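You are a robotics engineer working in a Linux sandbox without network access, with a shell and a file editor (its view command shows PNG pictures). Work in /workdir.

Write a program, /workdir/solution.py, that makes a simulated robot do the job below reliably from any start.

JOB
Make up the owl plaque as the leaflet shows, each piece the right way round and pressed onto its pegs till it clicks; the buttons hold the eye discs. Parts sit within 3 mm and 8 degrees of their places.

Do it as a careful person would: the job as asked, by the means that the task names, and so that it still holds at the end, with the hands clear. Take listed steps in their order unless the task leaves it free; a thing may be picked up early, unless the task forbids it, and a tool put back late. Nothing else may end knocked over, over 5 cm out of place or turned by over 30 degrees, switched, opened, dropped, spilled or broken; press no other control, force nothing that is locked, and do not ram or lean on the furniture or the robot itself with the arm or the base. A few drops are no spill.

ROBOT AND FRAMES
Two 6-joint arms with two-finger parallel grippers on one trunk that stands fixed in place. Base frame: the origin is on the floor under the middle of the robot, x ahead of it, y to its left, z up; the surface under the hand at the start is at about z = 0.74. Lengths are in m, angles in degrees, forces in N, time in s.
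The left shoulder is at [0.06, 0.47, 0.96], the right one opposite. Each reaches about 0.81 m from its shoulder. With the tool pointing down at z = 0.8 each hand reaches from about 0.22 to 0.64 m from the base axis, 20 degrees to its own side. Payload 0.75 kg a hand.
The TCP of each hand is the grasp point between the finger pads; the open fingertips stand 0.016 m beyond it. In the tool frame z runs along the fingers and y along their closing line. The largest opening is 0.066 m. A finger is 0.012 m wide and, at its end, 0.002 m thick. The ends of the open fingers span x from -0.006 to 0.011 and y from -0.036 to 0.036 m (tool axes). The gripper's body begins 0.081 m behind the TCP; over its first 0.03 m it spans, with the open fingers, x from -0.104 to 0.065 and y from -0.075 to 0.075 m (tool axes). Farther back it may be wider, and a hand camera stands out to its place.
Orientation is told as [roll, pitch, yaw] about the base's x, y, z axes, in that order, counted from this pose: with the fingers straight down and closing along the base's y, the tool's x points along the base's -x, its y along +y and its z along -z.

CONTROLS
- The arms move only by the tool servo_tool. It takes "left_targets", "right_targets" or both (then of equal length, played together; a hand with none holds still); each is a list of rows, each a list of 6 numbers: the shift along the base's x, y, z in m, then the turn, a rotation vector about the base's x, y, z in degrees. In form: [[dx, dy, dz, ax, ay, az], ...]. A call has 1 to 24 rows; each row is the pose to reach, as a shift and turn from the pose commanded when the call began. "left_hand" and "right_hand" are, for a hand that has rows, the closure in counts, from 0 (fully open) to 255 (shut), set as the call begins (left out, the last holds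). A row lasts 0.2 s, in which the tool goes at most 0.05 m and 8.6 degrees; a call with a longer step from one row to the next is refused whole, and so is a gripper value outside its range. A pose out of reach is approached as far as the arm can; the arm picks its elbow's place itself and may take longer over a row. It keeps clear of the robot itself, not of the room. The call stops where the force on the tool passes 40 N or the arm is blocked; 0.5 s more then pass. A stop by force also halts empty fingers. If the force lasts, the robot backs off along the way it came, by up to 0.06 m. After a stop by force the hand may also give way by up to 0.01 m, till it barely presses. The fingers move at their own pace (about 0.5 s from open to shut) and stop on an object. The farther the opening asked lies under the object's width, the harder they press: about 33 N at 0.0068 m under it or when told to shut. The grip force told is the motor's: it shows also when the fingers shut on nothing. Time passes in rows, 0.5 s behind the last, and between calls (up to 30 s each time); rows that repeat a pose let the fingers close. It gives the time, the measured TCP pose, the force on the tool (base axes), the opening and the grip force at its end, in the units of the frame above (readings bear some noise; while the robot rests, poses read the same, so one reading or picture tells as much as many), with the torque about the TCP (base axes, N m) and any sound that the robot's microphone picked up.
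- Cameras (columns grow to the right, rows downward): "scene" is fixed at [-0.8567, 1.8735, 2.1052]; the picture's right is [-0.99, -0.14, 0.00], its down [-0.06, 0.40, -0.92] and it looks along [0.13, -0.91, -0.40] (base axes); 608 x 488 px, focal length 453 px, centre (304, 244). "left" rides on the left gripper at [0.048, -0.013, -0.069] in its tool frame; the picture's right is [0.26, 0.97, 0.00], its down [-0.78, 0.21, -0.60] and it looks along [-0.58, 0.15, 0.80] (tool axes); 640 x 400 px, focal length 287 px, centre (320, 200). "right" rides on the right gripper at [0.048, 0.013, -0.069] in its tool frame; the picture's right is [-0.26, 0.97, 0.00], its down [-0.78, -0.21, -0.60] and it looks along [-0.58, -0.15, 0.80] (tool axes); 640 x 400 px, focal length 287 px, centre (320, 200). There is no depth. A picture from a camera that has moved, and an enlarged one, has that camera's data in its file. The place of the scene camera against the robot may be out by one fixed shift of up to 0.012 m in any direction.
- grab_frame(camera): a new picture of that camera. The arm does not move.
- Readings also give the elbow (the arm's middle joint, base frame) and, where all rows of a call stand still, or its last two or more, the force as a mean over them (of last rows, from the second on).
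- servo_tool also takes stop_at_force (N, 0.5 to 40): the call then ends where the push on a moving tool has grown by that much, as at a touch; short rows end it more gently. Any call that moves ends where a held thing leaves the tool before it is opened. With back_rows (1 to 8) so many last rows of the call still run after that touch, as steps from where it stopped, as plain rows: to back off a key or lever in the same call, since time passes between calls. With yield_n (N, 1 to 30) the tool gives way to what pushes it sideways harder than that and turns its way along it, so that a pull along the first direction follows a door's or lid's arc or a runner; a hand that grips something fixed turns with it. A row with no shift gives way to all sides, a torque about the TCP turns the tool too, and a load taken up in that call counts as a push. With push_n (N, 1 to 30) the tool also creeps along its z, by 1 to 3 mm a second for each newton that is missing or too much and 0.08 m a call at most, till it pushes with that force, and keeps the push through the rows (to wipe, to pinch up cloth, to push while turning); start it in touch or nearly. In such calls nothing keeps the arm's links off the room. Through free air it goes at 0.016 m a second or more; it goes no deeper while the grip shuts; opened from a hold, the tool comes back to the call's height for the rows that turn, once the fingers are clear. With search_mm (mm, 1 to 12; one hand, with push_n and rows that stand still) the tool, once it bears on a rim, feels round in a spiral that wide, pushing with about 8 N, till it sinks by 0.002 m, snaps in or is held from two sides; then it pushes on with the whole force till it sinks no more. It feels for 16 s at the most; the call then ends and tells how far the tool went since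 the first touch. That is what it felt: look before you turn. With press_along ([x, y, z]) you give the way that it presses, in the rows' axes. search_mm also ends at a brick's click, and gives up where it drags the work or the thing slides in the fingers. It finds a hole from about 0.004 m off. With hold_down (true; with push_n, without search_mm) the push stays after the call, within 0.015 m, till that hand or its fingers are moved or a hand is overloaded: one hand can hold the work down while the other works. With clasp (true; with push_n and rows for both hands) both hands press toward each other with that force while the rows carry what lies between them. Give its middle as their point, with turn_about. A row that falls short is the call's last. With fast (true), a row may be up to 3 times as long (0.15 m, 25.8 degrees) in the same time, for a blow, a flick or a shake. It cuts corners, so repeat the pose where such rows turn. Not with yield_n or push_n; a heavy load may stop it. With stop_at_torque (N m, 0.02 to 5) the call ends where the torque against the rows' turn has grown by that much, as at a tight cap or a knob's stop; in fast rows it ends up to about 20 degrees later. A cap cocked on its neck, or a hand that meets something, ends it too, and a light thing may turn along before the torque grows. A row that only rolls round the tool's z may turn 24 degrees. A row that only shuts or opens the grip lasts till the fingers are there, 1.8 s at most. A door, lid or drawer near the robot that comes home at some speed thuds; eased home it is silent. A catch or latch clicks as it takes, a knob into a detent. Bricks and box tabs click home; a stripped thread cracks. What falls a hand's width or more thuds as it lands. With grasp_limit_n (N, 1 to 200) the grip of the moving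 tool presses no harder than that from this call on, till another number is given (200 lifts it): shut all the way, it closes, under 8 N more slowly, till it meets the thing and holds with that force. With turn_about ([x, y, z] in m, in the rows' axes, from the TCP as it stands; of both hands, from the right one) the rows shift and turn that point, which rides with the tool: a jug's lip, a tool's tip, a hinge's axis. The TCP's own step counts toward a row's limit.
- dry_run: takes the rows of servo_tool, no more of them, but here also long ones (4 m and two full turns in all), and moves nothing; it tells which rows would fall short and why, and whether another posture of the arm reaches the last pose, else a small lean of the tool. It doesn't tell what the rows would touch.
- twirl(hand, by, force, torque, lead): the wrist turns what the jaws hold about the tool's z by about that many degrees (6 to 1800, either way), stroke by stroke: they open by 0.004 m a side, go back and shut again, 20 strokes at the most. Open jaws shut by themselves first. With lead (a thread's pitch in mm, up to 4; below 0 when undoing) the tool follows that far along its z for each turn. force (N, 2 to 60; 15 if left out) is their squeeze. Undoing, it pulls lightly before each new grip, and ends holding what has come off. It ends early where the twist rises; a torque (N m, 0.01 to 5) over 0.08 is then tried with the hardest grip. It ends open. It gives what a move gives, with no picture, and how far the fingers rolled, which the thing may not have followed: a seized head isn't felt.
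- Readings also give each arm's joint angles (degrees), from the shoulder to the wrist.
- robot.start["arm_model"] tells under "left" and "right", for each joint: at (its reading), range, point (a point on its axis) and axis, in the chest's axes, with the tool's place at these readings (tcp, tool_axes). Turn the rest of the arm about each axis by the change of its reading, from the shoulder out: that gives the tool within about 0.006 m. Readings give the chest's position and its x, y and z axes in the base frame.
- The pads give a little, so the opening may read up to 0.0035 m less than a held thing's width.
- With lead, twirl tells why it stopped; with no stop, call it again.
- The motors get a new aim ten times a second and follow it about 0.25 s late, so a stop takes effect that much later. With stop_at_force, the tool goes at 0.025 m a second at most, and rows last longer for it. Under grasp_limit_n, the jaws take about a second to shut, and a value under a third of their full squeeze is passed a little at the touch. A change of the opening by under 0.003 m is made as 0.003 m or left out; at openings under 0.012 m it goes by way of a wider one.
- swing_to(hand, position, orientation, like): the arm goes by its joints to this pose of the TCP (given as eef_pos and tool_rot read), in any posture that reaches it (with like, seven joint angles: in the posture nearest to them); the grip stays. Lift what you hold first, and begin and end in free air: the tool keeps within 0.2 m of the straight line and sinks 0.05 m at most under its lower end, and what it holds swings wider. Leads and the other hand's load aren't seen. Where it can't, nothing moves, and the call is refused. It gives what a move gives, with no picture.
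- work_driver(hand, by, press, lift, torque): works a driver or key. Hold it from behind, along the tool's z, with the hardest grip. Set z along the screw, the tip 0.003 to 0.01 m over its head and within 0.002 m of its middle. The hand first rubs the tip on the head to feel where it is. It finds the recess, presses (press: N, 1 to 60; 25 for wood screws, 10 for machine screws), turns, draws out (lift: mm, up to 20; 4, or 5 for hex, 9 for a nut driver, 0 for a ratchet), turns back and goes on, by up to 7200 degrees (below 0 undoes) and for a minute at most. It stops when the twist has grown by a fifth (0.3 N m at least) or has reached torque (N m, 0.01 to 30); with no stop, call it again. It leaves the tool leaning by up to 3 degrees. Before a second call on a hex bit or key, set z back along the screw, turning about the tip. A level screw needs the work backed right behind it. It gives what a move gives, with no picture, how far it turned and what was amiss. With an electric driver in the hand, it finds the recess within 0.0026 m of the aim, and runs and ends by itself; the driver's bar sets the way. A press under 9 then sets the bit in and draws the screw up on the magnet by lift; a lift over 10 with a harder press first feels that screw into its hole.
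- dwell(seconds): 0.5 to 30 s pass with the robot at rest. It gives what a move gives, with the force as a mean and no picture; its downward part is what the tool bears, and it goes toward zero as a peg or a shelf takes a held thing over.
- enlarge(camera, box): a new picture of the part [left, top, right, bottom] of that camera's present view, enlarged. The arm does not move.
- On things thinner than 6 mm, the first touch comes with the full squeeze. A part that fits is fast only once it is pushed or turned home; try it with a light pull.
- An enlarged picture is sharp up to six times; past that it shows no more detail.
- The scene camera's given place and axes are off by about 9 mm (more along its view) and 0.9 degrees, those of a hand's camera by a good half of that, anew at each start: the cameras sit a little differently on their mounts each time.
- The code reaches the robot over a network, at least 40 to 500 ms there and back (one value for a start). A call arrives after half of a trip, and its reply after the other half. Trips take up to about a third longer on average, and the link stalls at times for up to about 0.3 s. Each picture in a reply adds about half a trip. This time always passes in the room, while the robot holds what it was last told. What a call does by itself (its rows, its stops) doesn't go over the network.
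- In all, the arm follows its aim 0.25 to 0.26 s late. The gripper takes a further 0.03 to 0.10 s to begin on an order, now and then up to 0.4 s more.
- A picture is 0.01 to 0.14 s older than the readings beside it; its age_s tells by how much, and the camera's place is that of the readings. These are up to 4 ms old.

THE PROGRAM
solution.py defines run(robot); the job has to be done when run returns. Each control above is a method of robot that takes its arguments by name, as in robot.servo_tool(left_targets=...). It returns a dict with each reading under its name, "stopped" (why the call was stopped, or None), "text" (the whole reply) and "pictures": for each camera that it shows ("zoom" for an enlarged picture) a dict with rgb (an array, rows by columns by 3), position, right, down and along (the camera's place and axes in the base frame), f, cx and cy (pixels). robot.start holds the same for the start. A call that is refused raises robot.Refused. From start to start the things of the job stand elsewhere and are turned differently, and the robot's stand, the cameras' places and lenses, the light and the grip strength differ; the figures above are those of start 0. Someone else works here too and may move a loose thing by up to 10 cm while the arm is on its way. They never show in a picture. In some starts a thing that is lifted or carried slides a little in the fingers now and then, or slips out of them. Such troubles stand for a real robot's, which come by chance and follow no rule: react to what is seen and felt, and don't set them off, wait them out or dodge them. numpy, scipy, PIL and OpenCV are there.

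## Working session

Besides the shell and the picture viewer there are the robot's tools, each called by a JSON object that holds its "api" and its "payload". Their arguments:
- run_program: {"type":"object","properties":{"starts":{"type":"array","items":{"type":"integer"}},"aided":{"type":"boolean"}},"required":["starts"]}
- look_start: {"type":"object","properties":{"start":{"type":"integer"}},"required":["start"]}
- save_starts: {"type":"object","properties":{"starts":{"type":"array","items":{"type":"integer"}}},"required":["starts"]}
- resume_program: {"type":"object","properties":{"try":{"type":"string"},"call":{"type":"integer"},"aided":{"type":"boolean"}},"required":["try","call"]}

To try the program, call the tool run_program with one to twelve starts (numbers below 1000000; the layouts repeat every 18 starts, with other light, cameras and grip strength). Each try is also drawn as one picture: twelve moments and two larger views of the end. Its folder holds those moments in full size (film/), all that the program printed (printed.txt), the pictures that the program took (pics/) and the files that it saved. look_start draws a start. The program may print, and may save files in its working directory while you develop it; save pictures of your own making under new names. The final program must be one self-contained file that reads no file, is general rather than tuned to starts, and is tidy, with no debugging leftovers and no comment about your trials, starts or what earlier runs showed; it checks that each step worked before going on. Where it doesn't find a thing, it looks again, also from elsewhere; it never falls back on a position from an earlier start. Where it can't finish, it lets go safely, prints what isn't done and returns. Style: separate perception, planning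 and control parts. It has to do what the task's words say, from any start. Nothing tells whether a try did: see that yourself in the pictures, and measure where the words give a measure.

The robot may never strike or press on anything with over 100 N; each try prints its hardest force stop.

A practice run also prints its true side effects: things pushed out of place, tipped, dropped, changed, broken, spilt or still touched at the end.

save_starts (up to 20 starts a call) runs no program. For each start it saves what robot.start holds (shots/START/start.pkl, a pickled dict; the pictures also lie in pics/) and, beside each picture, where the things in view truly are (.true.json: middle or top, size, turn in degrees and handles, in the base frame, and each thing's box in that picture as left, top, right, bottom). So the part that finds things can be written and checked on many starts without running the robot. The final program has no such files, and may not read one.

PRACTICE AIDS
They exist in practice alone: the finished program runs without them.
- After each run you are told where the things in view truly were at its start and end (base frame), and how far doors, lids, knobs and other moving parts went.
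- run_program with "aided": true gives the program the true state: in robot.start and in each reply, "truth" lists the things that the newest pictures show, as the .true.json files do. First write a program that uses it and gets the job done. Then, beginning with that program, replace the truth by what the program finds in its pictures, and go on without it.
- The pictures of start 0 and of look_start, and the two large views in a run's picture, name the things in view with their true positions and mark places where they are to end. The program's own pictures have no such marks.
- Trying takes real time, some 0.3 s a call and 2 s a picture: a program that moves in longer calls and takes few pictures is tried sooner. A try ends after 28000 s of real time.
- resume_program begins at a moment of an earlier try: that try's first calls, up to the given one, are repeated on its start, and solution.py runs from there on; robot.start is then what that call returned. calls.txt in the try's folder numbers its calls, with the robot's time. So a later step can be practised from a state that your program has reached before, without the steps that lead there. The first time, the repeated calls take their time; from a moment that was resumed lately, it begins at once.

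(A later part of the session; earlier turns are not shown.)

{"api": "run_program", "payload": {"starts": [120,121,122,123,124,125,126,127,128,129,130,131]}}

```text
start 120: the program ran to its end; ended at 702 s after 467 calls; force stops 0; side effects: none; picture: runs/048_start120/film.png
truly, at the start (base frame, m): owl back board middle [0.361, -0.095, 0.753], turned -81.0 degrees; eye disc middle [0.452, 0.059, 0.745], turned 95.0 degrees; eye disc middle [0.45, -0.242, 0.745], turned -56.0 degrees; owl perch middle [0.28, -0.373, 0.745], turned 72.0 degrees; owl belly middle [0.349, 0.12, 0.745], turned 129.0 degrees; owl beak middle [0.508, 0.045, 0.745], turned 12.0 degrees; owl wing middle [0.484, 0.199, 0.745], turned -33.0 degrees; owl wing middle [0.492, -0.357, 0.745], turned -148.0 degrees; eye button middle [0.371, -0.358, 0.745], turned -14.0 degrees; owl leaflet middle [0.668, -0.077, 0.873], turned -91.0 degrees
truly, at the end (base frame, m): owl back board middle [0.364, -0.091, 0.753], turned -81.0 degrees; eye disc middle [0.414, -0.052, 0.754], turned 138.0 degrees; eye disc middle [0.423, -0.113, 0.754], turned -68.0 degrees; owl perch middle [0.267, -0.106, 0.755], turned 98.0 degrees; owl belly middle [0.326, -0.097, 0.755], turned -81.0 degrees; owl beak middle [0.382, -0.088, 0.755], turned -77.0 degrees; owl wing middle [0.327, -0.045, 0.755], turned -81.0 degrees; owl wing middle [0.342, -0.146, 0.755], turned -82.0 degrees; eye button middle [0.423, -0.113, 0.765], turned 14.0 degrees; eye button middle [0.414, -0.052, 0.765], turned -16.0 degrees; bead box middle [0.238, 0.435, 0.749], turned -82.0 degrees; pink mailer right inner wall middle [0.265, 0.526, 0.741], turned to 0.0 degrees (shut 90.0, open 0.0); ribbon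 reel middle [0.388, 0.485, 0.749], turned -110.0 degrees; pink mailer right outer wall middle [0.265, 0.595, 0.741], turned to -0.0 degrees (shut 90.0, open 0.0); pink mailer right back ear middle [0.354, 0.604, 0.741], turned to 0.0 degrees (shut 90.0, open 0.0); pink mailer right front ear middle [0.176, 0.604, 0.741], turned to -0.0 degrees (shut 90.0, open 0.0)
truly, parts that move: pink mailer right inner wall turns from 90 (shut) to 0 (open) degrees: 0 at the start, 0 to 0 on the way, 0 at the end; pink mailer right outer wall turns from 90 (shut) to 0 (open) degrees: -0 at the start, -0 to -0 on the way, -0 at the end; pink mailer right back ear turns from 90 (shut) to 0 (open) degrees: 0 at the start, 0 to 0 on the way, 0 at the end; pink mailer right front ear turns from 90 (shut) to 0 (open) degrees: -0 at the start, -0 to -0 on the way, -0 at the end; pink mailer right lid wing turns from 90 (shut) to 0 (open) degrees: 0 at the start, 0 to 0 on the way, 0 at the end; pink mailer right wall top turns from 90 (shut) to 0 (open) degrees: 0 at the start, 0 to 0 on the way, 0 at the end; pink mailer back wall turns from 90 (shut) to 0 (open) degrees: -0 at the start, -0 to -0 on the way, -0 at the end
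Trying again: the beak is not seen where it was.
The owl plaque is made up.

start 121: the program ran to its end; ended at 777 s after 575 calls; force stops 0; side effects: none; picture: runs/048_start121/film.png
truly, at the start (base frame, m): owl back board middle [0.383, -0.112, 0.753], turned 111.0 degrees; eye disc middle [0.442, 0.044, 0.745], turned -113.0 degrees; owl belly middle [0.27, 0.075, 0.745], turned -61.0 degrees; owl beak middle [0.299, 0.158, 0.745], turned -36.0 degrees; owl wing middle [0.42, 0.136, 0.745], turned -124.0 degrees; owl wing middle [0.469, -0.325, 0.745], turned 8.0 degrees; owl leaflet middle [0.632, -0.13, 0.873], turned -90.0 degrees
truly, at the end (base frame, m): owl back board middle [0.397, -0.099, 0.753], turned 111.0 degrees; eye disc middle [0.335, -0.089, 0.754], turned -112.0 degrees; eye disc middle [0.357, -0.147, 0.754], turned 174.0 degrees; owl perch middle [0.489, -0.064, 0.755], turned -69.0 degrees; owl belly middle [0.433, -0.085, 0.755], turned 111.0 degrees; owl beak middle [0.38, -0.105, 0.755], turned 111.0 degrees; owl wing middle [0.443, -0.135, 0.755], turned 110.0 degrees; owl wing middle [0.407, -0.04, 0.755], turned 111.0 degrees; eye button middle [0.357, -0.147, 0.765], turned -16.0 degrees; eye button middle [0.335, -0.089, 0.765], turned 52.0 degrees; ribbon reel middle [0.338, 0.435, 0.749], turned -110.0 degrees; pink mailer right back ear middle [0.305, 0.554, 0.741], turned to 0.0 degrees (shut 90.0, open 0.0); pink mailer right lid wing middle [0.396, 0.565, 0.741], turned to 0.0 degrees (shut 90.0, open 0.0); owl leaflet middle [0.632, -0.13, 0.873], turned -90.0 degrees; pink mailer back wall middle [0.306, 0.67, 0.741], turned to -0.0 degrees (shut 90.0, open 0.0); pink mailer middle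 [0.216, 0.67, 0.741], turned -90.0 degrees
truly, parts that move: pink mailer right inner wall turns from 90 (shut) to 0 (open) degrees: 0 at the start, 0 to 0 on the way, 0 at the end; pink mailer right back ear turns from 90 (shut) to 0 (open) degrees: 0 at the start, 0 to 0 on the way, 0 at the end; pink mailer right lid wing turns from 90 (shut) to 0 (open) degrees: 0 at the start, 0 to 0 on the way, 0 at the end; pink mailer back wall turns from 90 (shut) to 0 (open) degrees: -0 at the start, -0 to -0 on the way, -0 at the end; pink mailer lid turns from 90 (shut) to 0 (open) degrees: -0 at the start, -0 to -0 on the way, -0 at the end; pink mailer front wall turns from 90 (shut) to 0 (open) degrees: 0 at the start, 0 to 0 on the way, 0 at the end; pink mailer tuck flap turns from 90 (shut) to 0 (open) degrees: -0 at the start, -0 to -0 on the way, -0 at the end; pink mailer right wall top turns from 90 (shut) to 0 (open) degrees: 0 at the start, 0 to 0 on the way, 0 at the end
Trying again: the belly does not go onto its pegs.
The owl plaque is made up.

start 122: the program ran to its end; ended at 708 s after 541 calls; force stops 0; side effects: none; picture: runs/048_start122/film.png
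truly, at the start (base frame, m): owl back board middle [0.416, 0.055, 0.753], turned -86.0 degrees; eye disc middle [0.354, 0.331, 0.745], turned 165.0 degrees; eye disc middle [0.337, -0.251, 0.745], turned -29.0 degrees; owl perch middle [0.409, -0.124, 0.745], turned 83.0 degrees; owl belly middle [0.595, 0.348, 0.745], turned 154.0 degrees; owl beak middle [0.396, 0.245, 0.745], turned 152.0 degrees; owl wing middle [0.472, 0.211, 0.745], turned 14.0 degrees; owl wing middle [0.661, -0.226, 0.745], turned 73.0 degrees; eye button middle [0.491, -0.138, 0.745], turned -112.0 degrees; eye button middle [0.481, -0.207, 0.745], turned -6.0 degrees; owl leaflet middle [0.682, 0.07, 0.873], turned -90.0 degrees
truly, at the end (base frame, m): owl back board middle [0.423, 0.06, 0.753], turned -85.0 degrees; eye disc middle [0.475, 0.095, 0.754], turned -71.0 degrees; eye disc middle [0.481, 0.034, 0.754], turned 175.0 degrees; owl perch middle [0.325, 0.052, 0.755], turned -85.0 degrees; owl belly middle [0.385, 0.057, 0.755], turned -85.0 degrees; owl beak middle [0.441, 0.062, 0.755], turned -85.0 degrees; owl wing middle [0.389, 0.109, 0.755], turned -85.0 degrees; owl wing middle [0.397, 0.007, 0.755], turned -85.0 degrees; eye button middle [0.475, 0.096, 0.765], turned 40.0 degrees; bead box middle [0.238, 0.585, 0.749], turned -82.0 degrees; ribbon reel middle [0.388, 0.635, 0.749], turned -110.0 degrees; pink mailer right inner wall middle [0.266, 0.676, 0.741], turned to 0.0 degrees (shut 90.0, open 0.0); pink mailer right wall top middle [0.266, 0.71, 0.741], turned to 0.0 degrees (shut 90.0, open 0.0); pink mailer right outer wall middle [0.266, 0.745, 0.741], turned to -0.0 degrees (shut 90.0, open 0.0); pink mailer right back ear middle [0.355, 0.754, 0.741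], turned to 0.0 degrees (shut 90.0, open 0.0); pink mailer right front ear middle [0.176, 0.754, 0.741], turned to -0.0 degrees (shut 90.0, open 0.0)
truly, parts that move: pink mailer right inner wall turns from 90 (shut) to 0 (open) degrees: 0 at the start, 0 to 0 on the way, 0 at the end; pink mailer right wall top turns from 90 (shut) to 0 (open) degrees: 0 at the start, 0 to 0 on the way, 0 at the end; pink mailer right outer wall turns from 90 (shut) to 0 (open) degrees: -0 at the start, -0 to -0 on the way, -0 at the end; pink mailer right back ear turns from 90 (shut) to 0 (open) degrees: 0 at the start, 0 to 0 on the way, 0 at the end; pink mailer right front ear turns from 90 (shut) to 0 (open) degrees: -0 at the start, -0 to -0 on the way, -0 at the end; pink mailer right lid wing turns from 90 (shut) to 0 (open) degrees: 0 at the start, 0 to 0 on the way, 0 at the end
Trying again: the wing does not go onto its pegs.
The owl plaque is made up.

start 123: the program ran to its end; ended at 745 s after 505 calls; force stops 0; side effects: none; picture: runs/048_start123/film.png
truly, at the start (base frame, m): owl back board middle [0.303, -0.156, 0.753], turned -82.0 degrees; eye disc middle [0.295, 0.139, 0.745], turned 108.0 degrees; eye disc middle [0.372, -0.326, 0.745], turned -37.0 degrees; owl belly middle [0.404, 0.023, 0.745], turned -168.0 degrees; owl beak middle [0.563, 0.084, 0.745], turned 93.0 degrees; owl wing middle [0.285, 0.041, 0.745], turned -79.0 degrees; owl wing middle [0.388, -0.459, 0.745], turned 89.0 degrees; eye button middle [0.375, -0.394, 0.745], turned -40.0 degrees; owl leaflet middle [0.61, -0.19, 0.873], turned -86.0 degrees
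truly, at the end (base frame, m): owl back board middle [0.306, -0.151, 0.753], turned -84.0 degrees; eye disc middle [0.358, -0.115, 0.754], turned 35.0 degrees; eye disc middle [0.364, -0.176, 0.754], turned -31.0 degrees; owl perch middle [0.208, -0.161, 0.755], turned -84.0 degrees; owl belly middle [0.268, -0.155, 0.755], turned -84.0 degrees; owl beak middle [0.324, -0.149, 0.755], turned -83.0 degrees; owl wing middle [0.271, -0.103, 0.755], turned -84.0 degrees; owl wing middle [0.281, -0.205, 0.755], turned -84.0 degrees; eye button middle [0.364, -0.176, 0.765], turned -15.0 degrees; eye button middle [0.357, -0.114, 0.765], turned 57.0 degrees; ribbon reel middle [0.338, 0.435, 0.749], turned -110.0 degrees; pink mailer right back ear middle [0.305, 0.554, 0.741], turned to 0.0 degrees (shut 90.0, open 0.0); pink mailer right lid wing middle [0.396, 0.565, 0.741], turned to 0.0 degrees (shut 90.0, open 0.0); owl leaflet middle [0.61, -0.19, 0.873], turned -86.0 degrees; pink mailer back wall middle [0.306, 0.67, 0.741], turned to -0.0 degrees (shut 90.0, open 0.0); pink mailer middle [0.216, 0.67, 0.741], turned -90.0 degrees
truly, parts that move: pink mailer right back ear turns from 90 (shut) to 0 (open) degrees: 0 at the start, 0 to 0 on the way, 0 at the end; pink mailer right lid wing turns from 90 (shut) to 0 (open) degrees: 0 at the start, 0 to 0 on the way, 0 at the end; pink mailer back wall turns from 90 (shut) to 0 (open) degrees: -0 at the start, -0 to -0 on the way, -0 at the end; pink mailer front wall turns from 90 (shut) to 0 (open) degrees: 0 at the start, 0 to 0 on the way, 0 at the end; pink mailer right inner wall turns from 90 (shut) to 0 (open) degrees: 0 at the start, 0 to 0 on the way, 0 at the end; pink mailer right wall top turns from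 90 (shut) to 0 (open) degrees: 0 at the start, 0 to 0 on the way, 0 at the end; pink mailer right outer wall turns from 90 (shut) to 0 (open) degrees: -0 at the start, -0 to -0 on the way, -0 at the end; pink mailer tuck flap turns from 90 (shut) to 0 (open) degrees: -0 at the start, -0 to -0 on the way, -0 at the end
The owl plaque is made up.

start 124: the program ran to its end; ended at 1002 s after 698 calls; force stops 0; side effects: none; picture: runs/048_start124/film.png
truly, at the start (base frame, m): owl back board middle [0.38, -0.067, 0.753], turned 93.0 degrees; eye disc middle [0.269, 0.239, 0.745], turned 151.0 degrees; eye disc middle [0.352, -0.203, 0.745], turned 99.0 degrees; owl perch middle [0.222, -0.37, 0.745], turned -73.0 degrees; owl belly middle [0.312, 0.103, 0.745], turned -177.0 degrees; owl beak middle [0.397, 0.137, 0.745], turned 97.0 degrees; owl wing middle [0.477, 0.195, 0.745], turned -125.0 degrees; owl wing middle [0.36, -0.404, 0.745], turned 140.0 degrees; eye button middle [0.562, -0.393, 0.745], turned -127.0 degrees; eye button middle [0.471, -0.237, 0.745], turned 114.0 degrees; owl leaflet middle [0.629, -0.101, 0.873], turned -90.0 degrees
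truly, at the end (base frame, m): owl back board middle [0.386, -0.067, 0.753], turned 92.0 degrees; eye disc middle [0.331, -0.038, 0.754], turned -27.0 degrees; eye disc middle [0.333, -0.1, 0.754], turned 121.0 degrees; owl perch middle [0.484, -0.063, 0.755], turned -88.0 degrees; owl belly middle [0.425, -0.065, 0.755], turned 92.0 degrees; owl beak middle [0.368, -0.067, 0.755], turned 93.0 degrees; owl wing middle [0.414, -0.015, 0.755], turned 92.0 degrees; owl wing middle [0.419, -0.116, 0.755], turned 92.0 degrees; eye button middle [0.33, -0.038, 0.765], turned 176.0 degrees; eye button middle [0.333, -0.1, 0.765], turned 136.0 degrees; ribbon reel middle [0.338, 0.485, 0.749], turned -110.0 degrees; pink mailer right inner wall middle [0.215, 0.526, 0.741], turned to 0.0 degrees (shut 90.0, open 0.0); pink mailer right wall top middle [0.215, 0.56, 0.741], turned to 0.0 degrees (shut 90.0, open 0.0); pink mailer right back ear middle [0.304, 0.604, 0.741], turned to 0.0 degrees (shut 90.0, open 0.0); pink mailer right outer wall middle [0.215, 0.595, 0.741], turned to -0.0 degrees (shut 90.0, open 0.0); pink mailer right lid wing middle [0.395, 0.615, 0.741], turned to 0.0 degrees (shut 90.0, open 0.0)
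truly, parts that move: pink mailer right inner wall turns from 90 (shut) to 0 (open) degrees: 0 at the start, 0 to 0 on the way, 0 at the end; pink mailer right wall top turns from 90 (shut) to 0 (open) degrees: 0 at the start, 0 to 0 on the way, 0 at the end; pink mailer right back ear turns from 90 (shut) to 0 (open) degrees: 0 at the start, 0 to 0 on the way, 0 at the end; pink mailer right outer wall turns from 90 (shut) to 0 (open) degrees: -0 at the start, -0 to -0 on the way, -0 at the end; pink mailer right lid wing turns from 90 (shut) to 0 (open) degrees: 0 at the start, 0 to 0 on the way, 0 at the end; pink mailer back wall turns from 90 (shut) to 0 (open) degrees: -0 at the start, -0 to -0 on the way, -0 at the end; pink mailer lid turns from 90 (shut) to 0 (open) degrees: -0 at the start, -0 to -0 on the way, -0 at the end
Trying again: the right arm was stopped: stopped in row 4 (right hand): the held thing left the tool; the commanded pose is now the measured one.
Trying again: the beak does not go onto its pegs.
The owl plaque is made up.

start 125: the program ran to its end; ended at 744 s after 436 calls; force stops 0; side effects: none; picture: runs/048_start125/film.png
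truly, at the start (base frame, m): owl back board middle [0.356, 0.044, 0.753], turned -105.0 degrees; eye disc middle [0.505, -0.315, 0.745], turned 58.0 degrees; owl perch middle [0.423, -0.112, 0.745], turned -14.0 degrees; owl belly middle [0.344, 0.245, 0.745], turned -31.0 degrees; owl beak middle [0.429, 0.311, 0.745], turned -149.0 degrees; owl wing middle [0.531, 0.323, 0.745], turned 124.0 degrees; eye button middle [0.259, -0.305, 0.745], turned -14.0 degrees; owl leaflet middle [0.617, -0.034, 0.873], turned -91.0 degrees
truly, at the end (base frame, m): owl back board middle [0.362, 0.042, 0.753], turned -105.0 degrees; eye disc middle [0.423, 0.058, 0.754], turned 8.0 degrees; eye disc middle [0.407, -0.002, 0.754], turned 122.0 degrees; owl perch middle [0.267, 0.067, 0.755], turned 75.0 degrees; owl belly middle [0.325, 0.052, 0.755], turned -105.0 degrees; owl beak middle [0.379, 0.037, 0.755], turned -105.0 degrees; owl wing middle [0.345, 0.099, 0.755], turned -105.0 degrees; owl wing middle [0.319, 0.001, 0.755], turned -105.0 degrees; eye button middle [0.406, -0.002, 0.765], turned -153.0 degrees; eye button middle [0.422, 0.058, 0.765], turned -157.0 degrees; ribbon reel middle [0.338, 0.585, 0.749], turned -110.0 degrees; pink mailer right inner wall middle [0.215, 0.626, 0.741], turned to 0.0 degrees (shut 90.0, open 0.0); owl leaflet middle [0.617, -0.034, 0.873], turned -91.0 degrees; pink mailer right back ear middle [0.304, 0.704, 0.741], turned to 0.0 degrees (shut 90.0, open 0.0); pink mailer right outer wall middle [0.215, 0.695, 0.741], turned to -0.0 degrees (shut 90.0, open 0.0); pink mailer right lid wing middle [0.395, 0.715, 0.741], turned to 0.0 degrees (shut 90.0, open 0.0)
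truly, parts that move: pink mailer right inner wall turns from 90 (shut) to 0 (open) degrees: 0 at the start, 0 to 0 on the way, 0 at the end; pink mailer right back ear turns from 90 (shut) to 0 (open) degrees: 0 at the start, 0 to 0 on the way, 0 at the end; pink mailer right outer wall turns from 90 (shut) to 0 (open) degrees: -0 at the start, -0 to -0 on the way, -0 at the end; pink mailer right lid wing turns from 90 (shut) to 0 (open) degrees: 0 at the start, 0 to 0 on the way, 0 at the end; pink mailer right front ear turns from 90 (shut) to 0 (open) degrees: -0 at the start, -0 to -0 on the way, -0 at the end; pink mailer back wall turns from 90 (shut) to 0 (open) degrees: -0 at the start, -0 to -0 on the way, -0 at the end; pink mailer right wall top turns from 90 (shut) to 0 (open) degrees: 0 at the start, 0 to 0 on the way, 0 at the end; pink mailer lid turns from 90 (shut) to 0 (open) degrees: -0 at the start, -0 to -0 on the way, -0 at the end
The owl plaque is made up.

start 126: the program ran to its end; ended at 695 s after 556 calls; force stops 0; side effects: none; picture: runs/048_start126/film.png
truly, at the start (base frame, m): owl back board middle [0.296, 0.022, 0.753], turned -99.0 degrees; eye disc middle [0.455, 0.223, 0.745], turned -84.0 degrees; eye disc middle [0.427, -0.113, 0.745], turned 11.0 degrees; owl belly middle [0.337, 0.201, 0.745], turned -84.0 degrees; owl wing middle [0.443, 0.307, 0.745], turned -127.0 degrees; owl wing middle [0.34, -0.178, 0.745], turned 75.0 degrees; eye button middle [0.428, -0.336, 0.745], turned -80.0 degrees; eye button middle [0.326, -0.109, 0.745], turned 138.0 degrees; owl leaflet middle [0.622, 0.053, 0.873], turned -89.0 degrees
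truly, at the end (base frame, m): owl back board middle [0.307, 0.028, 0.753], turned -99.0 degrees; eye disc middle [0.366, 0.051, 0.754], turned -77.0 degrees; eye disc middle [0.356, -0.01, 0.754], turned 42.0 degrees; owl belly middle [0.269, 0.034, 0.755], turned -99.0 degrees; owl beak middle [0.325, 0.026, 0.755], turned -102.0 degrees; owl wing middle [0.285, 0.083, 0.755], turned -99.0 degrees; owl wing middle [0.269, -0.017, 0.755], turned -99.0 degrees; eye button middle [0.356, -0.011, 0.765], turned -51.0 degrees; eye button middle [0.366, 0.05, 0.765], turned -72.0 degrees; ribbon reel middle [0.338, 0.585, 0.749], turned -110.0 degrees; pink mailer right inner wall middle [0.216, 0.626, 0.741], turned to 0.0 degrees (shut 90.0, open 0.0); pink mailer right wall top middle [0.216, 0.66, 0.741], turned to 0.0 degrees (shut 90.0, open 0.0); pink mailer right back ear middle [0.305, 0.704, 0.741], turned to 0.0 degrees (shut 90.0, open 0.0); pink mailer right outer wall middle [0.216, 0.695, 0.741], turned to -0.0 degrees (shut 90.0, open 0.0); owl leaflet middle [0.622, 0.053, 0.873], turned -89.0 degrees; pink mailer right lid wing middle [0.396, 0.715, 0.741], turned to 0.0 degrees (shut 90.0, open 0.0)
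truly, parts that move: pink mailer right inner wall turns from 90 (shut) to 0 (open) degrees: 0 at the start, 0 to 0 on the way, 0 at the end; pink mailer right wall top turns from 90 (shut) to 0 (open) degrees: 0 at the start, 0 to 0 on the way, 0 at the end; pink mailer right back ear turns from 90 (shut) to 0 (open) degrees: 0 at the start, 0 to 0 on the way, 0 at the end; pink mailer right outer wall turns from 90 (shut) to 0 (open) degrees: -0 at the start, -0 to -0 on the way, -0 at the end; pink mailer right lid wing turns from 90 (shut) to 0 (open) degrees: 0 at the start, 0 to 0 on the way, 0 at the end; pink mailer right front ear turns from 90 (shut) to 0 (open) degrees: -0 at the start, -0 to -0 on the way, -0 at the end; pink mailer back wall turns from 90 (shut) to 0 (open) degrees: -0 at the start, -0 to -0 on the way, -0 at the end; pink mailer lid turns from 90 (shut) to 0 (open) degrees: -0 at the start, -0 to -0 on the way, -0 at the end
The owl plaque is made up.

start 127: the program ran to its end; ended at 706 s after 456 calls; force stops 0; side effects: none; picture: runs/048_start127/film.png
truly, at the start (base frame, m): owl back board middle [0.323, 0.164, 0.753], turned 71.0 degrees; eye disc middle [0.311, 0.374, 0.745], turned 169.0 degrees; eye disc middle [0.33, -0.052, 0.745], turned 157.0 degrees; owl perch middle [0.252, -0.238, 0.745], turned 155.0 degrees; owl beak middle [0.487, 0.159, 0.745], turned 35.0 degrees; owl wing middle [0.469, 0.361, 0.745], turned 103.0 degrees; owl wing middle [0.382, -0.215, 0.745], turned -136.0 degrees; eye button middle [0.541, -0.208, 0.745], turned -35.0 degrees; eye button middle [0.406, 0.021, 0.745], turned -129.0 degrees; owl leaflet middle [0.632, 0.052, 0.873], turned -90.0 degrees
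truly, at the end (base frame, m): owl back board middle [0.329, 0.156, 0.753], turned 72.0 degrees; eye disc middle [0.286, 0.202, 0.754], turned 152.0 degrees; eye disc middle [0.267, 0.143, 0.754], turned 19.0 degrees; owl perch middle [0.422, 0.125, 0.755], turned -108.0 degrees; owl belly middle [0.365, 0.144, 0.755], turned 72.0 degrees; owl beak middle [0.311, 0.161, 0.755], turned 70.0 degrees; owl wing middle [0.342, 0.098, 0.755], turned 72.0 degrees; owl wing middle [0.373, 0.195, 0.755], turned 72.0 degrees; eye button middle [0.286, 0.202, 0.765], turned -32.0 degrees; bead box middle [0.188, 0.585, 0.749], turned -82.0 degrees; ribbon reel middle [0.338, 0.635, 0.749], turned -110.0 degrees; pink mailer right inner wall middle [0.215, 0.676, 0.741], turned to 0.0 degrees (shut 90.0, open 0.0); owl leaflet middle [0.632, 0.052, 0.873], turned -90.0 degrees; pink mailer right back ear middle [0.304, 0.754, 0.741], turned to 0.0 degrees (shut 90.0, open 0.0); pink mailer right outer wall middle [0.215, 0.745, 0.741], turned to -0.0 degrees (shut 90.0, open 0.0); pink mailer right lid wing middle [0.395, 0.765, 0.741], turned to 0.0 degrees (shut 90.0, open 0.0)
truly, parts that move: pink mailer right inner wall turns from 90 (shut) to 0 (open) degrees: 0 at the start, 0 to 0 on the way, 0 at the end; pink mailer right back ear turns from 90 (shut) to 0 (open) degrees: 0 at the start, 0 to 0 on the way, 0 at the end; pink mailer right outer wall turns from 90 (shut) to 0 (open) degrees: -0 at the start, -0 to -0 on the way, -0 at the end; pink mailer right lid wing turns from 90 (shut) to 0 (open) degrees: 0 at the start, 0 to 0 on the way, 0 at the end; pink mailer right front ear turns from 90 (shut) to 0 (open) degrees: -0 at the start, -0 to -0 on the way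, -0 at the end
The owl plaque is made up.

start 128: the program ran to its end; ended at 605 s after 429 calls; force stops 0; side effects: none; picture: runs/048_start128/film.png
truly, at the start (base frame, m): owl back board middle [0.339, -0.013, 0.753], turned 80.0 degrees; eye disc middle [0.464, 0.265, 0.745], turned -163.0 degrees; eye disc middle [0.517, -0.161, 0.745], turned 105.0 degrees; owl perch middle [0.373, -0.247, 0.745], turned -121.0 degrees; owl belly middle [0.449, 0.152, 0.745], turned -166.0 degrees; owl beak middle [0.33, 0.166, 0.745], turned 173.0 degrees; owl wing middle [0.551, 0.213, 0.745], turned 177.0 degrees; owl wing middle [0.357, -0.349, 0.745], turned -82.0 degrees; eye button middle [0.543, -0.047, 0.745], turned -133.0 degrees; eye button middle [0.644, -0.285, 0.745], turned -162.0 degrees
truly, at the end (base frame, m): owl back board middle [0.344, -0.015, 0.753], turned 80.0 degrees; eye disc middle [0.296, 0.024, 0.754], turned 139.0 degrees; eye disc middle [0.286, -0.036, 0.754], turned 154.0 degrees; owl perch middle [0.441, -0.032, 0.755], turned 80.0 degrees; owl belly middle [0.382, -0.021, 0.755], turned 80.0 degrees; owl beak middle [0.326, -0.012, 0.755], turned 79.0 degrees; owl wing middle [0.383, 0.03, 0.755], turned 80.0 degrees; owl wing middle [0.365, -0.07, 0.755], turned 80.0 degrees; eye button middle [0.285, -0.036, 0.765], turned 17.0 degrees; eye button middle [0.296, 0.025, 0.765], turned -93.0 degrees; bead box middle [0.238, 0.485, 0.749], turned -82.0 degrees; ribbon reel middle [0.388, 0.535, 0.749], turned -110.0 degrees; pink mailer right inner wall middle [0.266, 0.576, 0.741], turned to 0.0 degrees (shut 90.0, open 0.0); pink mailer right wall top middle [0.266, 0.61, 0.741], turned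 to 0.0 degrees (shut 90.0, open 0.0); pink mailer right outer wall middle [0.266, 0.645, 0.741], turned to -0.0 degrees (shut 90.0, open 0.0); pink mailer right back ear middle [0.355, 0.654, 0.741], turned to 0.0 degrees (shut 90.0, open 0.0)
truly, parts that move: pink mailer right inner wall turns from 90 (shut) to 0 (open) degrees: 0 at the start, 0 to 0 on the way, 0 at the end; pink mailer right wall top turns from 90 (shut) to 0 (open) degrees: 0 at the start, 0 to 0 on the way, 0 at the end; pink mailer right outer wall turns from 90 (shut) to 0 (open) degrees: -0 at the start, -0 to -0 on the way, -0 at the end; pink mailer right back ear turns from 90 (shut) to 0 (open) degrees: 0 at the start, 0 to 0 on the way, 0 at the end; pink mailer right front ear turns from 90 (shut) to 0 (open) degrees: -0 at the start, -0 to -0 on the way, -0 at the end; pink mailer right lid wing turns from 90 (shut) to 0 (open) degrees: 0 at the start, 0 to 0 on the way, 0 at the end
The owl plaque is made up.

start 129: the program ran to its end; ended at 777 s after 688 calls; force stops 0; side effects: none; picture: runs/048_start129/film.png
truly, at the start (base frame, m): owl back board middle [0.38, 0.012, 0.753], turned -90.0 degrees; eye disc middle [0.347, 0.258, 0.745], turned -118.0 degrees; eye disc middle [0.292, -0.271, 0.745], turned 53.0 degrees; owl perch middle [0.375, -0.178, 0.745], turned 29.0 degrees; owl belly middle [0.377, 0.163, 0.745], turned -141.0 degrees; owl beak middle [0.505, 0.134, 0.745], turned -177.0 degrees; owl wing middle [0.456, 0.287, 0.745], turned 118.0 degrees; owl wing middle [0.504, -0.301, 0.745], turned 28.0 degrees; eye button middle [0.538, -0.136, 0.745], turned -1.0 degrees; eye button middle [0.531, -0.032, 0.745], turned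 -179.0 degrees; owl leaflet middle [0.682, 0.02, 0.873], turned -90.0 degrees; bead box middle [0.238, 0.535, 0.749], turned -82.0 degrees
truly, at the end (base frame, m): owl back board middle [0.387, 0.009, 0.753], turned -91.0 degrees; eye disc middle [0.442, 0.038, 0.754], turned 80.0 degrees; eye disc middle [0.441, -0.024, 0.754], turned -149.0 degrees; owl perch middle [0.288, 0.011, 0.755], turned 88.0 degrees; owl belly middle [0.348, 0.01, 0.755], turned -91.0 degrees; owl beak middle [0.405, 0.008, 0.755], turned -91.0 degrees; owl wing middle [0.357, 0.06, 0.755], turned -91.0 degrees; owl wing middle [0.355, -0.042, 0.755], turned -91.0 degrees; eye button middle [0.44, -0.024, 0.765], turned 38.0 degrees; eye button middle [0.442, 0.038, 0.765], turned -121.0 degrees; bead box middle [0.238, 0.535, 0.749], turned -82.0 degrees; ribbon reel middle [0.388, 0.585, 0.749], turned -110.0 degrees; pink mailer right inner wall middle [0.266, 0.626, 0.741], turned to 0.0 degrees (shut 90.0, open 0.0); pink mailer right wall top middle [0.266, 0.66, 0.741], turned to 0.0 degrees (shut 90.0, open 0.0); pink mailer right outer wall middle [0.266, 0.695, 0.741], turned to -0.0 degrees (shut 90.0, open 0.0); pink mailer right back ear middle [0.355, 0.704, 0.741], turned to 0.0 degrees (shut 90.0, open 0.0)
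truly, parts that move: pink mailer right inner wall turns from 90 (shut) to 0 (open) degrees: 0 at the start, 0 to 0 on the way, 0 at the end; pink mailer right wall top turns from 90 (shut) to 0 (open) degrees: 0 at the start, 0 to 0 on the way, 0 at the end; pink mailer right outer wall turns from 90 (shut) to 0 (open) degrees: -0 at the start, -0 to -0 on the way, -0 at the end; pink mailer right back ear turns from 90 (shut) to 0 (open) degrees: 0 at the start, 0 to 0 on the way, 0 at the end; pink mailer right front ear turns from 90 (shut) to 0 (open) degrees: -0 at the start, -0 to -0 on the way, -0 at the end
Trying again: the eye button does not go onto its pegs.
The owl plaque is made up.

start 130: the program ran to its end; ended at 700 s after 566 calls; force stops 0; side effects: none; picture: runs/048_start130/film.png
truly, at the start (base frame, m): owl back board middle [0.399, 0.045, 0.753], turned -101.0 degrees; eye disc middle [0.567, -0.091, 0.745], turned -1.0 degrees; eye disc middle [0.483, -0.145, 0.745], turned -6.0 degrees; owl perch middle [0.649, -0.251, 0.745], turned 24.0 degrees; owl belly middle [0.351, 0.193, 0.745], turned 77.0 degrees; owl beak middle [0.544, 0.228, 0.745], turned -170.0 degrees; owl wing middle [0.455, 0.222, 0.745], turned 5.0 degrees; owl wing middle [0.422, -0.183, 0.745], turned -7.0 degrees; eye button middle [0.527, -0.223, 0.745], turned -40.0 degrees; owl leaflet middle [0.719, 0.068, 0.873], turned -94.0 degrees
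truly, at the end (base frame, m): owl back board middle [0.403, 0.044, 0.753], turned -101.0 degrees; eye disc middle [0.451, 0.003, 0.754], turned 47.0 degrees; eye disc middle [0.463, 0.063, 0.754], turned 45.0 degrees; owl perch middle [0.307, 0.063, 0.755], turned 79.0 degrees; owl belly middle [0.365, 0.051, 0.755], turned -101.0 degrees; owl beak middle [0.421, 0.04, 0.755], turned -101.0 degrees; owl wing middle [0.383, 0.1, 0.755], turned -101.0 degrees; owl wing middle [0.363, 0.0, 0.755], turned -101.0 degrees; eye button middle [0.451, 0.003, 0.765], turned 103.0 degrees; eye button middle [0.463, 0.064, 0.765], turned -10.0 degrees; bead box middle [0.288, 0.535, 0.749], turned -82.0 degrees; pink mailer right inner wall middle [0.316, 0.626, 0.741], turned to 0.0 degrees (shut 90.0, open 0.0); ribbon reel middle [0.438, 0.585, 0.749], turned -110.0 degrees
truly, parts that move: pink mailer right inner wall turns from 90 (shut) to 0 (open) degrees: 0 at the start, 0 to 0 on the way, 0 at the end; pink mailer right outer wall turns from 90 (shut) to 0 (open) degrees: -0 at the start, -0 to -0 on the way, -0 at the end; pink mailer right back ear turns from 90 (shut) to 0 (open) degrees: 0 at the start, 0 to 0 on the way, 0 at the end; pink mailer right lid wing turns from 90 (shut) to 0 (open) degrees: 0 at the start, 0 to 0 on the way, 0 at the end; pink mailer right wall top turns from 90 (shut) to 0 (open) degrees: 0 at the start, 0 to 0 on the way, 0 at the end
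Trying again: the eye button does not go onto its pegs.
The owl plaque is made up.

start 131: the program ran to its end; ended at 585 s after 440 calls; force stops 0; side effects: none; picture: runs/048_start131/film.png
truly, at the start (base frame, m): owl back board middle [0.318, 0.04, 0.753], turned -79.0 degrees; eye disc middle [0.411, 0.242, 0.745], turned -142.0 degrees; owl perch middle [0.331, -0.201, 0.745], turned -66.0 degrees; owl belly middle [0.307, 0.261, 0.745], turned -59.0 degrees; owl beak middle [0.487, 0.271, 0.745], turned 92.0 degrees; owl wing middle [0.388, 0.354, 0.745], turned 84.0 degrees; owl wing middle [0.495, -0.22, 0.745], turned 8.0 degrees; eye button middle [0.245, -0.242, 0.745], turned 41.0 degrees; eye button middle [0.48, -0.06, 0.745], turned 134.0 degrees; owl leaflet middle [0.619, 0.086, 0.873], turned -92.0 degrees; ribbon reel middle [0.338, 0.585, 0.749], turned -110.0 degrees
truly, at the end (base frame, m): owl back board middle [0.328, 0.039, 0.753], turned -80.0 degrees; eye disc middle [0.377, 0.079, 0.754], turned -172.0 degrees; eye disc middle [0.387, 0.018, 0.754], turned -46.0 degrees; owl perch middle [0.232, 0.021, 0.755], turned 100.0 degrees; owl belly middle [0.291, 0.032, 0.755], turned -80.0 degrees; owl beak middle [0.346, 0.042, 0.755], turned -79.0 degrees; owl wing middle [0.289, 0.084, 0.755], turned -80.0 degrees; owl wing middle [0.308, -0.017, 0.755], turned -80.0 degrees; eye button middle [0.388, 0.018, 0.765], turned -149.0 degrees; eye button middle [0.377, 0.079, 0.765], turned 165.0 degrees; ribbon reel middle [0.338, 0.585, 0.749], turned -110.0 degrees; pink mailer right inner wall middle [0.215, 0.626, 0.741], turned to 0.0 degrees (shut 90.0, open 0.0); pink mailer right wall top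 middle [0.215, 0.66, 0.741], turned to 0.0 degrees (shut 90.0, open 0.0); pink mailer right back ear middle [0.304, 0.704, 0.741], turned to 0.0 degrees (shut 90.0, open 0.0); pink mailer right outer wall middle [0.215, 0.695, 0.741], turned to -0.0 degrees (shut 90.0, open 0.0); pink mailer right lid wing middle [0.395, 0.715, 0.741], turned to 0.0 degrees (shut 90.0, open 0.0)
truly, parts that move: pink mailer right inner wall turns from 90 (shut) to 0 (open) degrees: 0 at the start, 0 to 0 on the way, 0 at the end; pink mailer right wall top turns from 90 (shut) to 0 (open) degrees: 0 at the start, 0 to 0 on the way, 0 at the end; pink mailer right back ear turns from 90 (shut) to 0 (open) degrees: 0 at the start, 0 to 0 on the way, 0 at the end; pink mailer right outer wall turns from 90 (shut) to 0 (open) degrees: -0 at the start, -0 to -0 on the way, -0 at the end; pink mailer right lid wing turns from 90 (shut) to 0 (open) degrees: 0 at the start, 0 to 0 on the way, 0 at the end; pink mailer right front ear turns from 90 (shut) to 0 (open) degrees: -0 at the start, -0 to -0 on the way, -0 at the end; pink mailer back wall turns from 90 (shut) to 0 (open) degrees: -0 at the start, -0 to -0 on the way, -0 at the end
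The owl plaque is made up.
```

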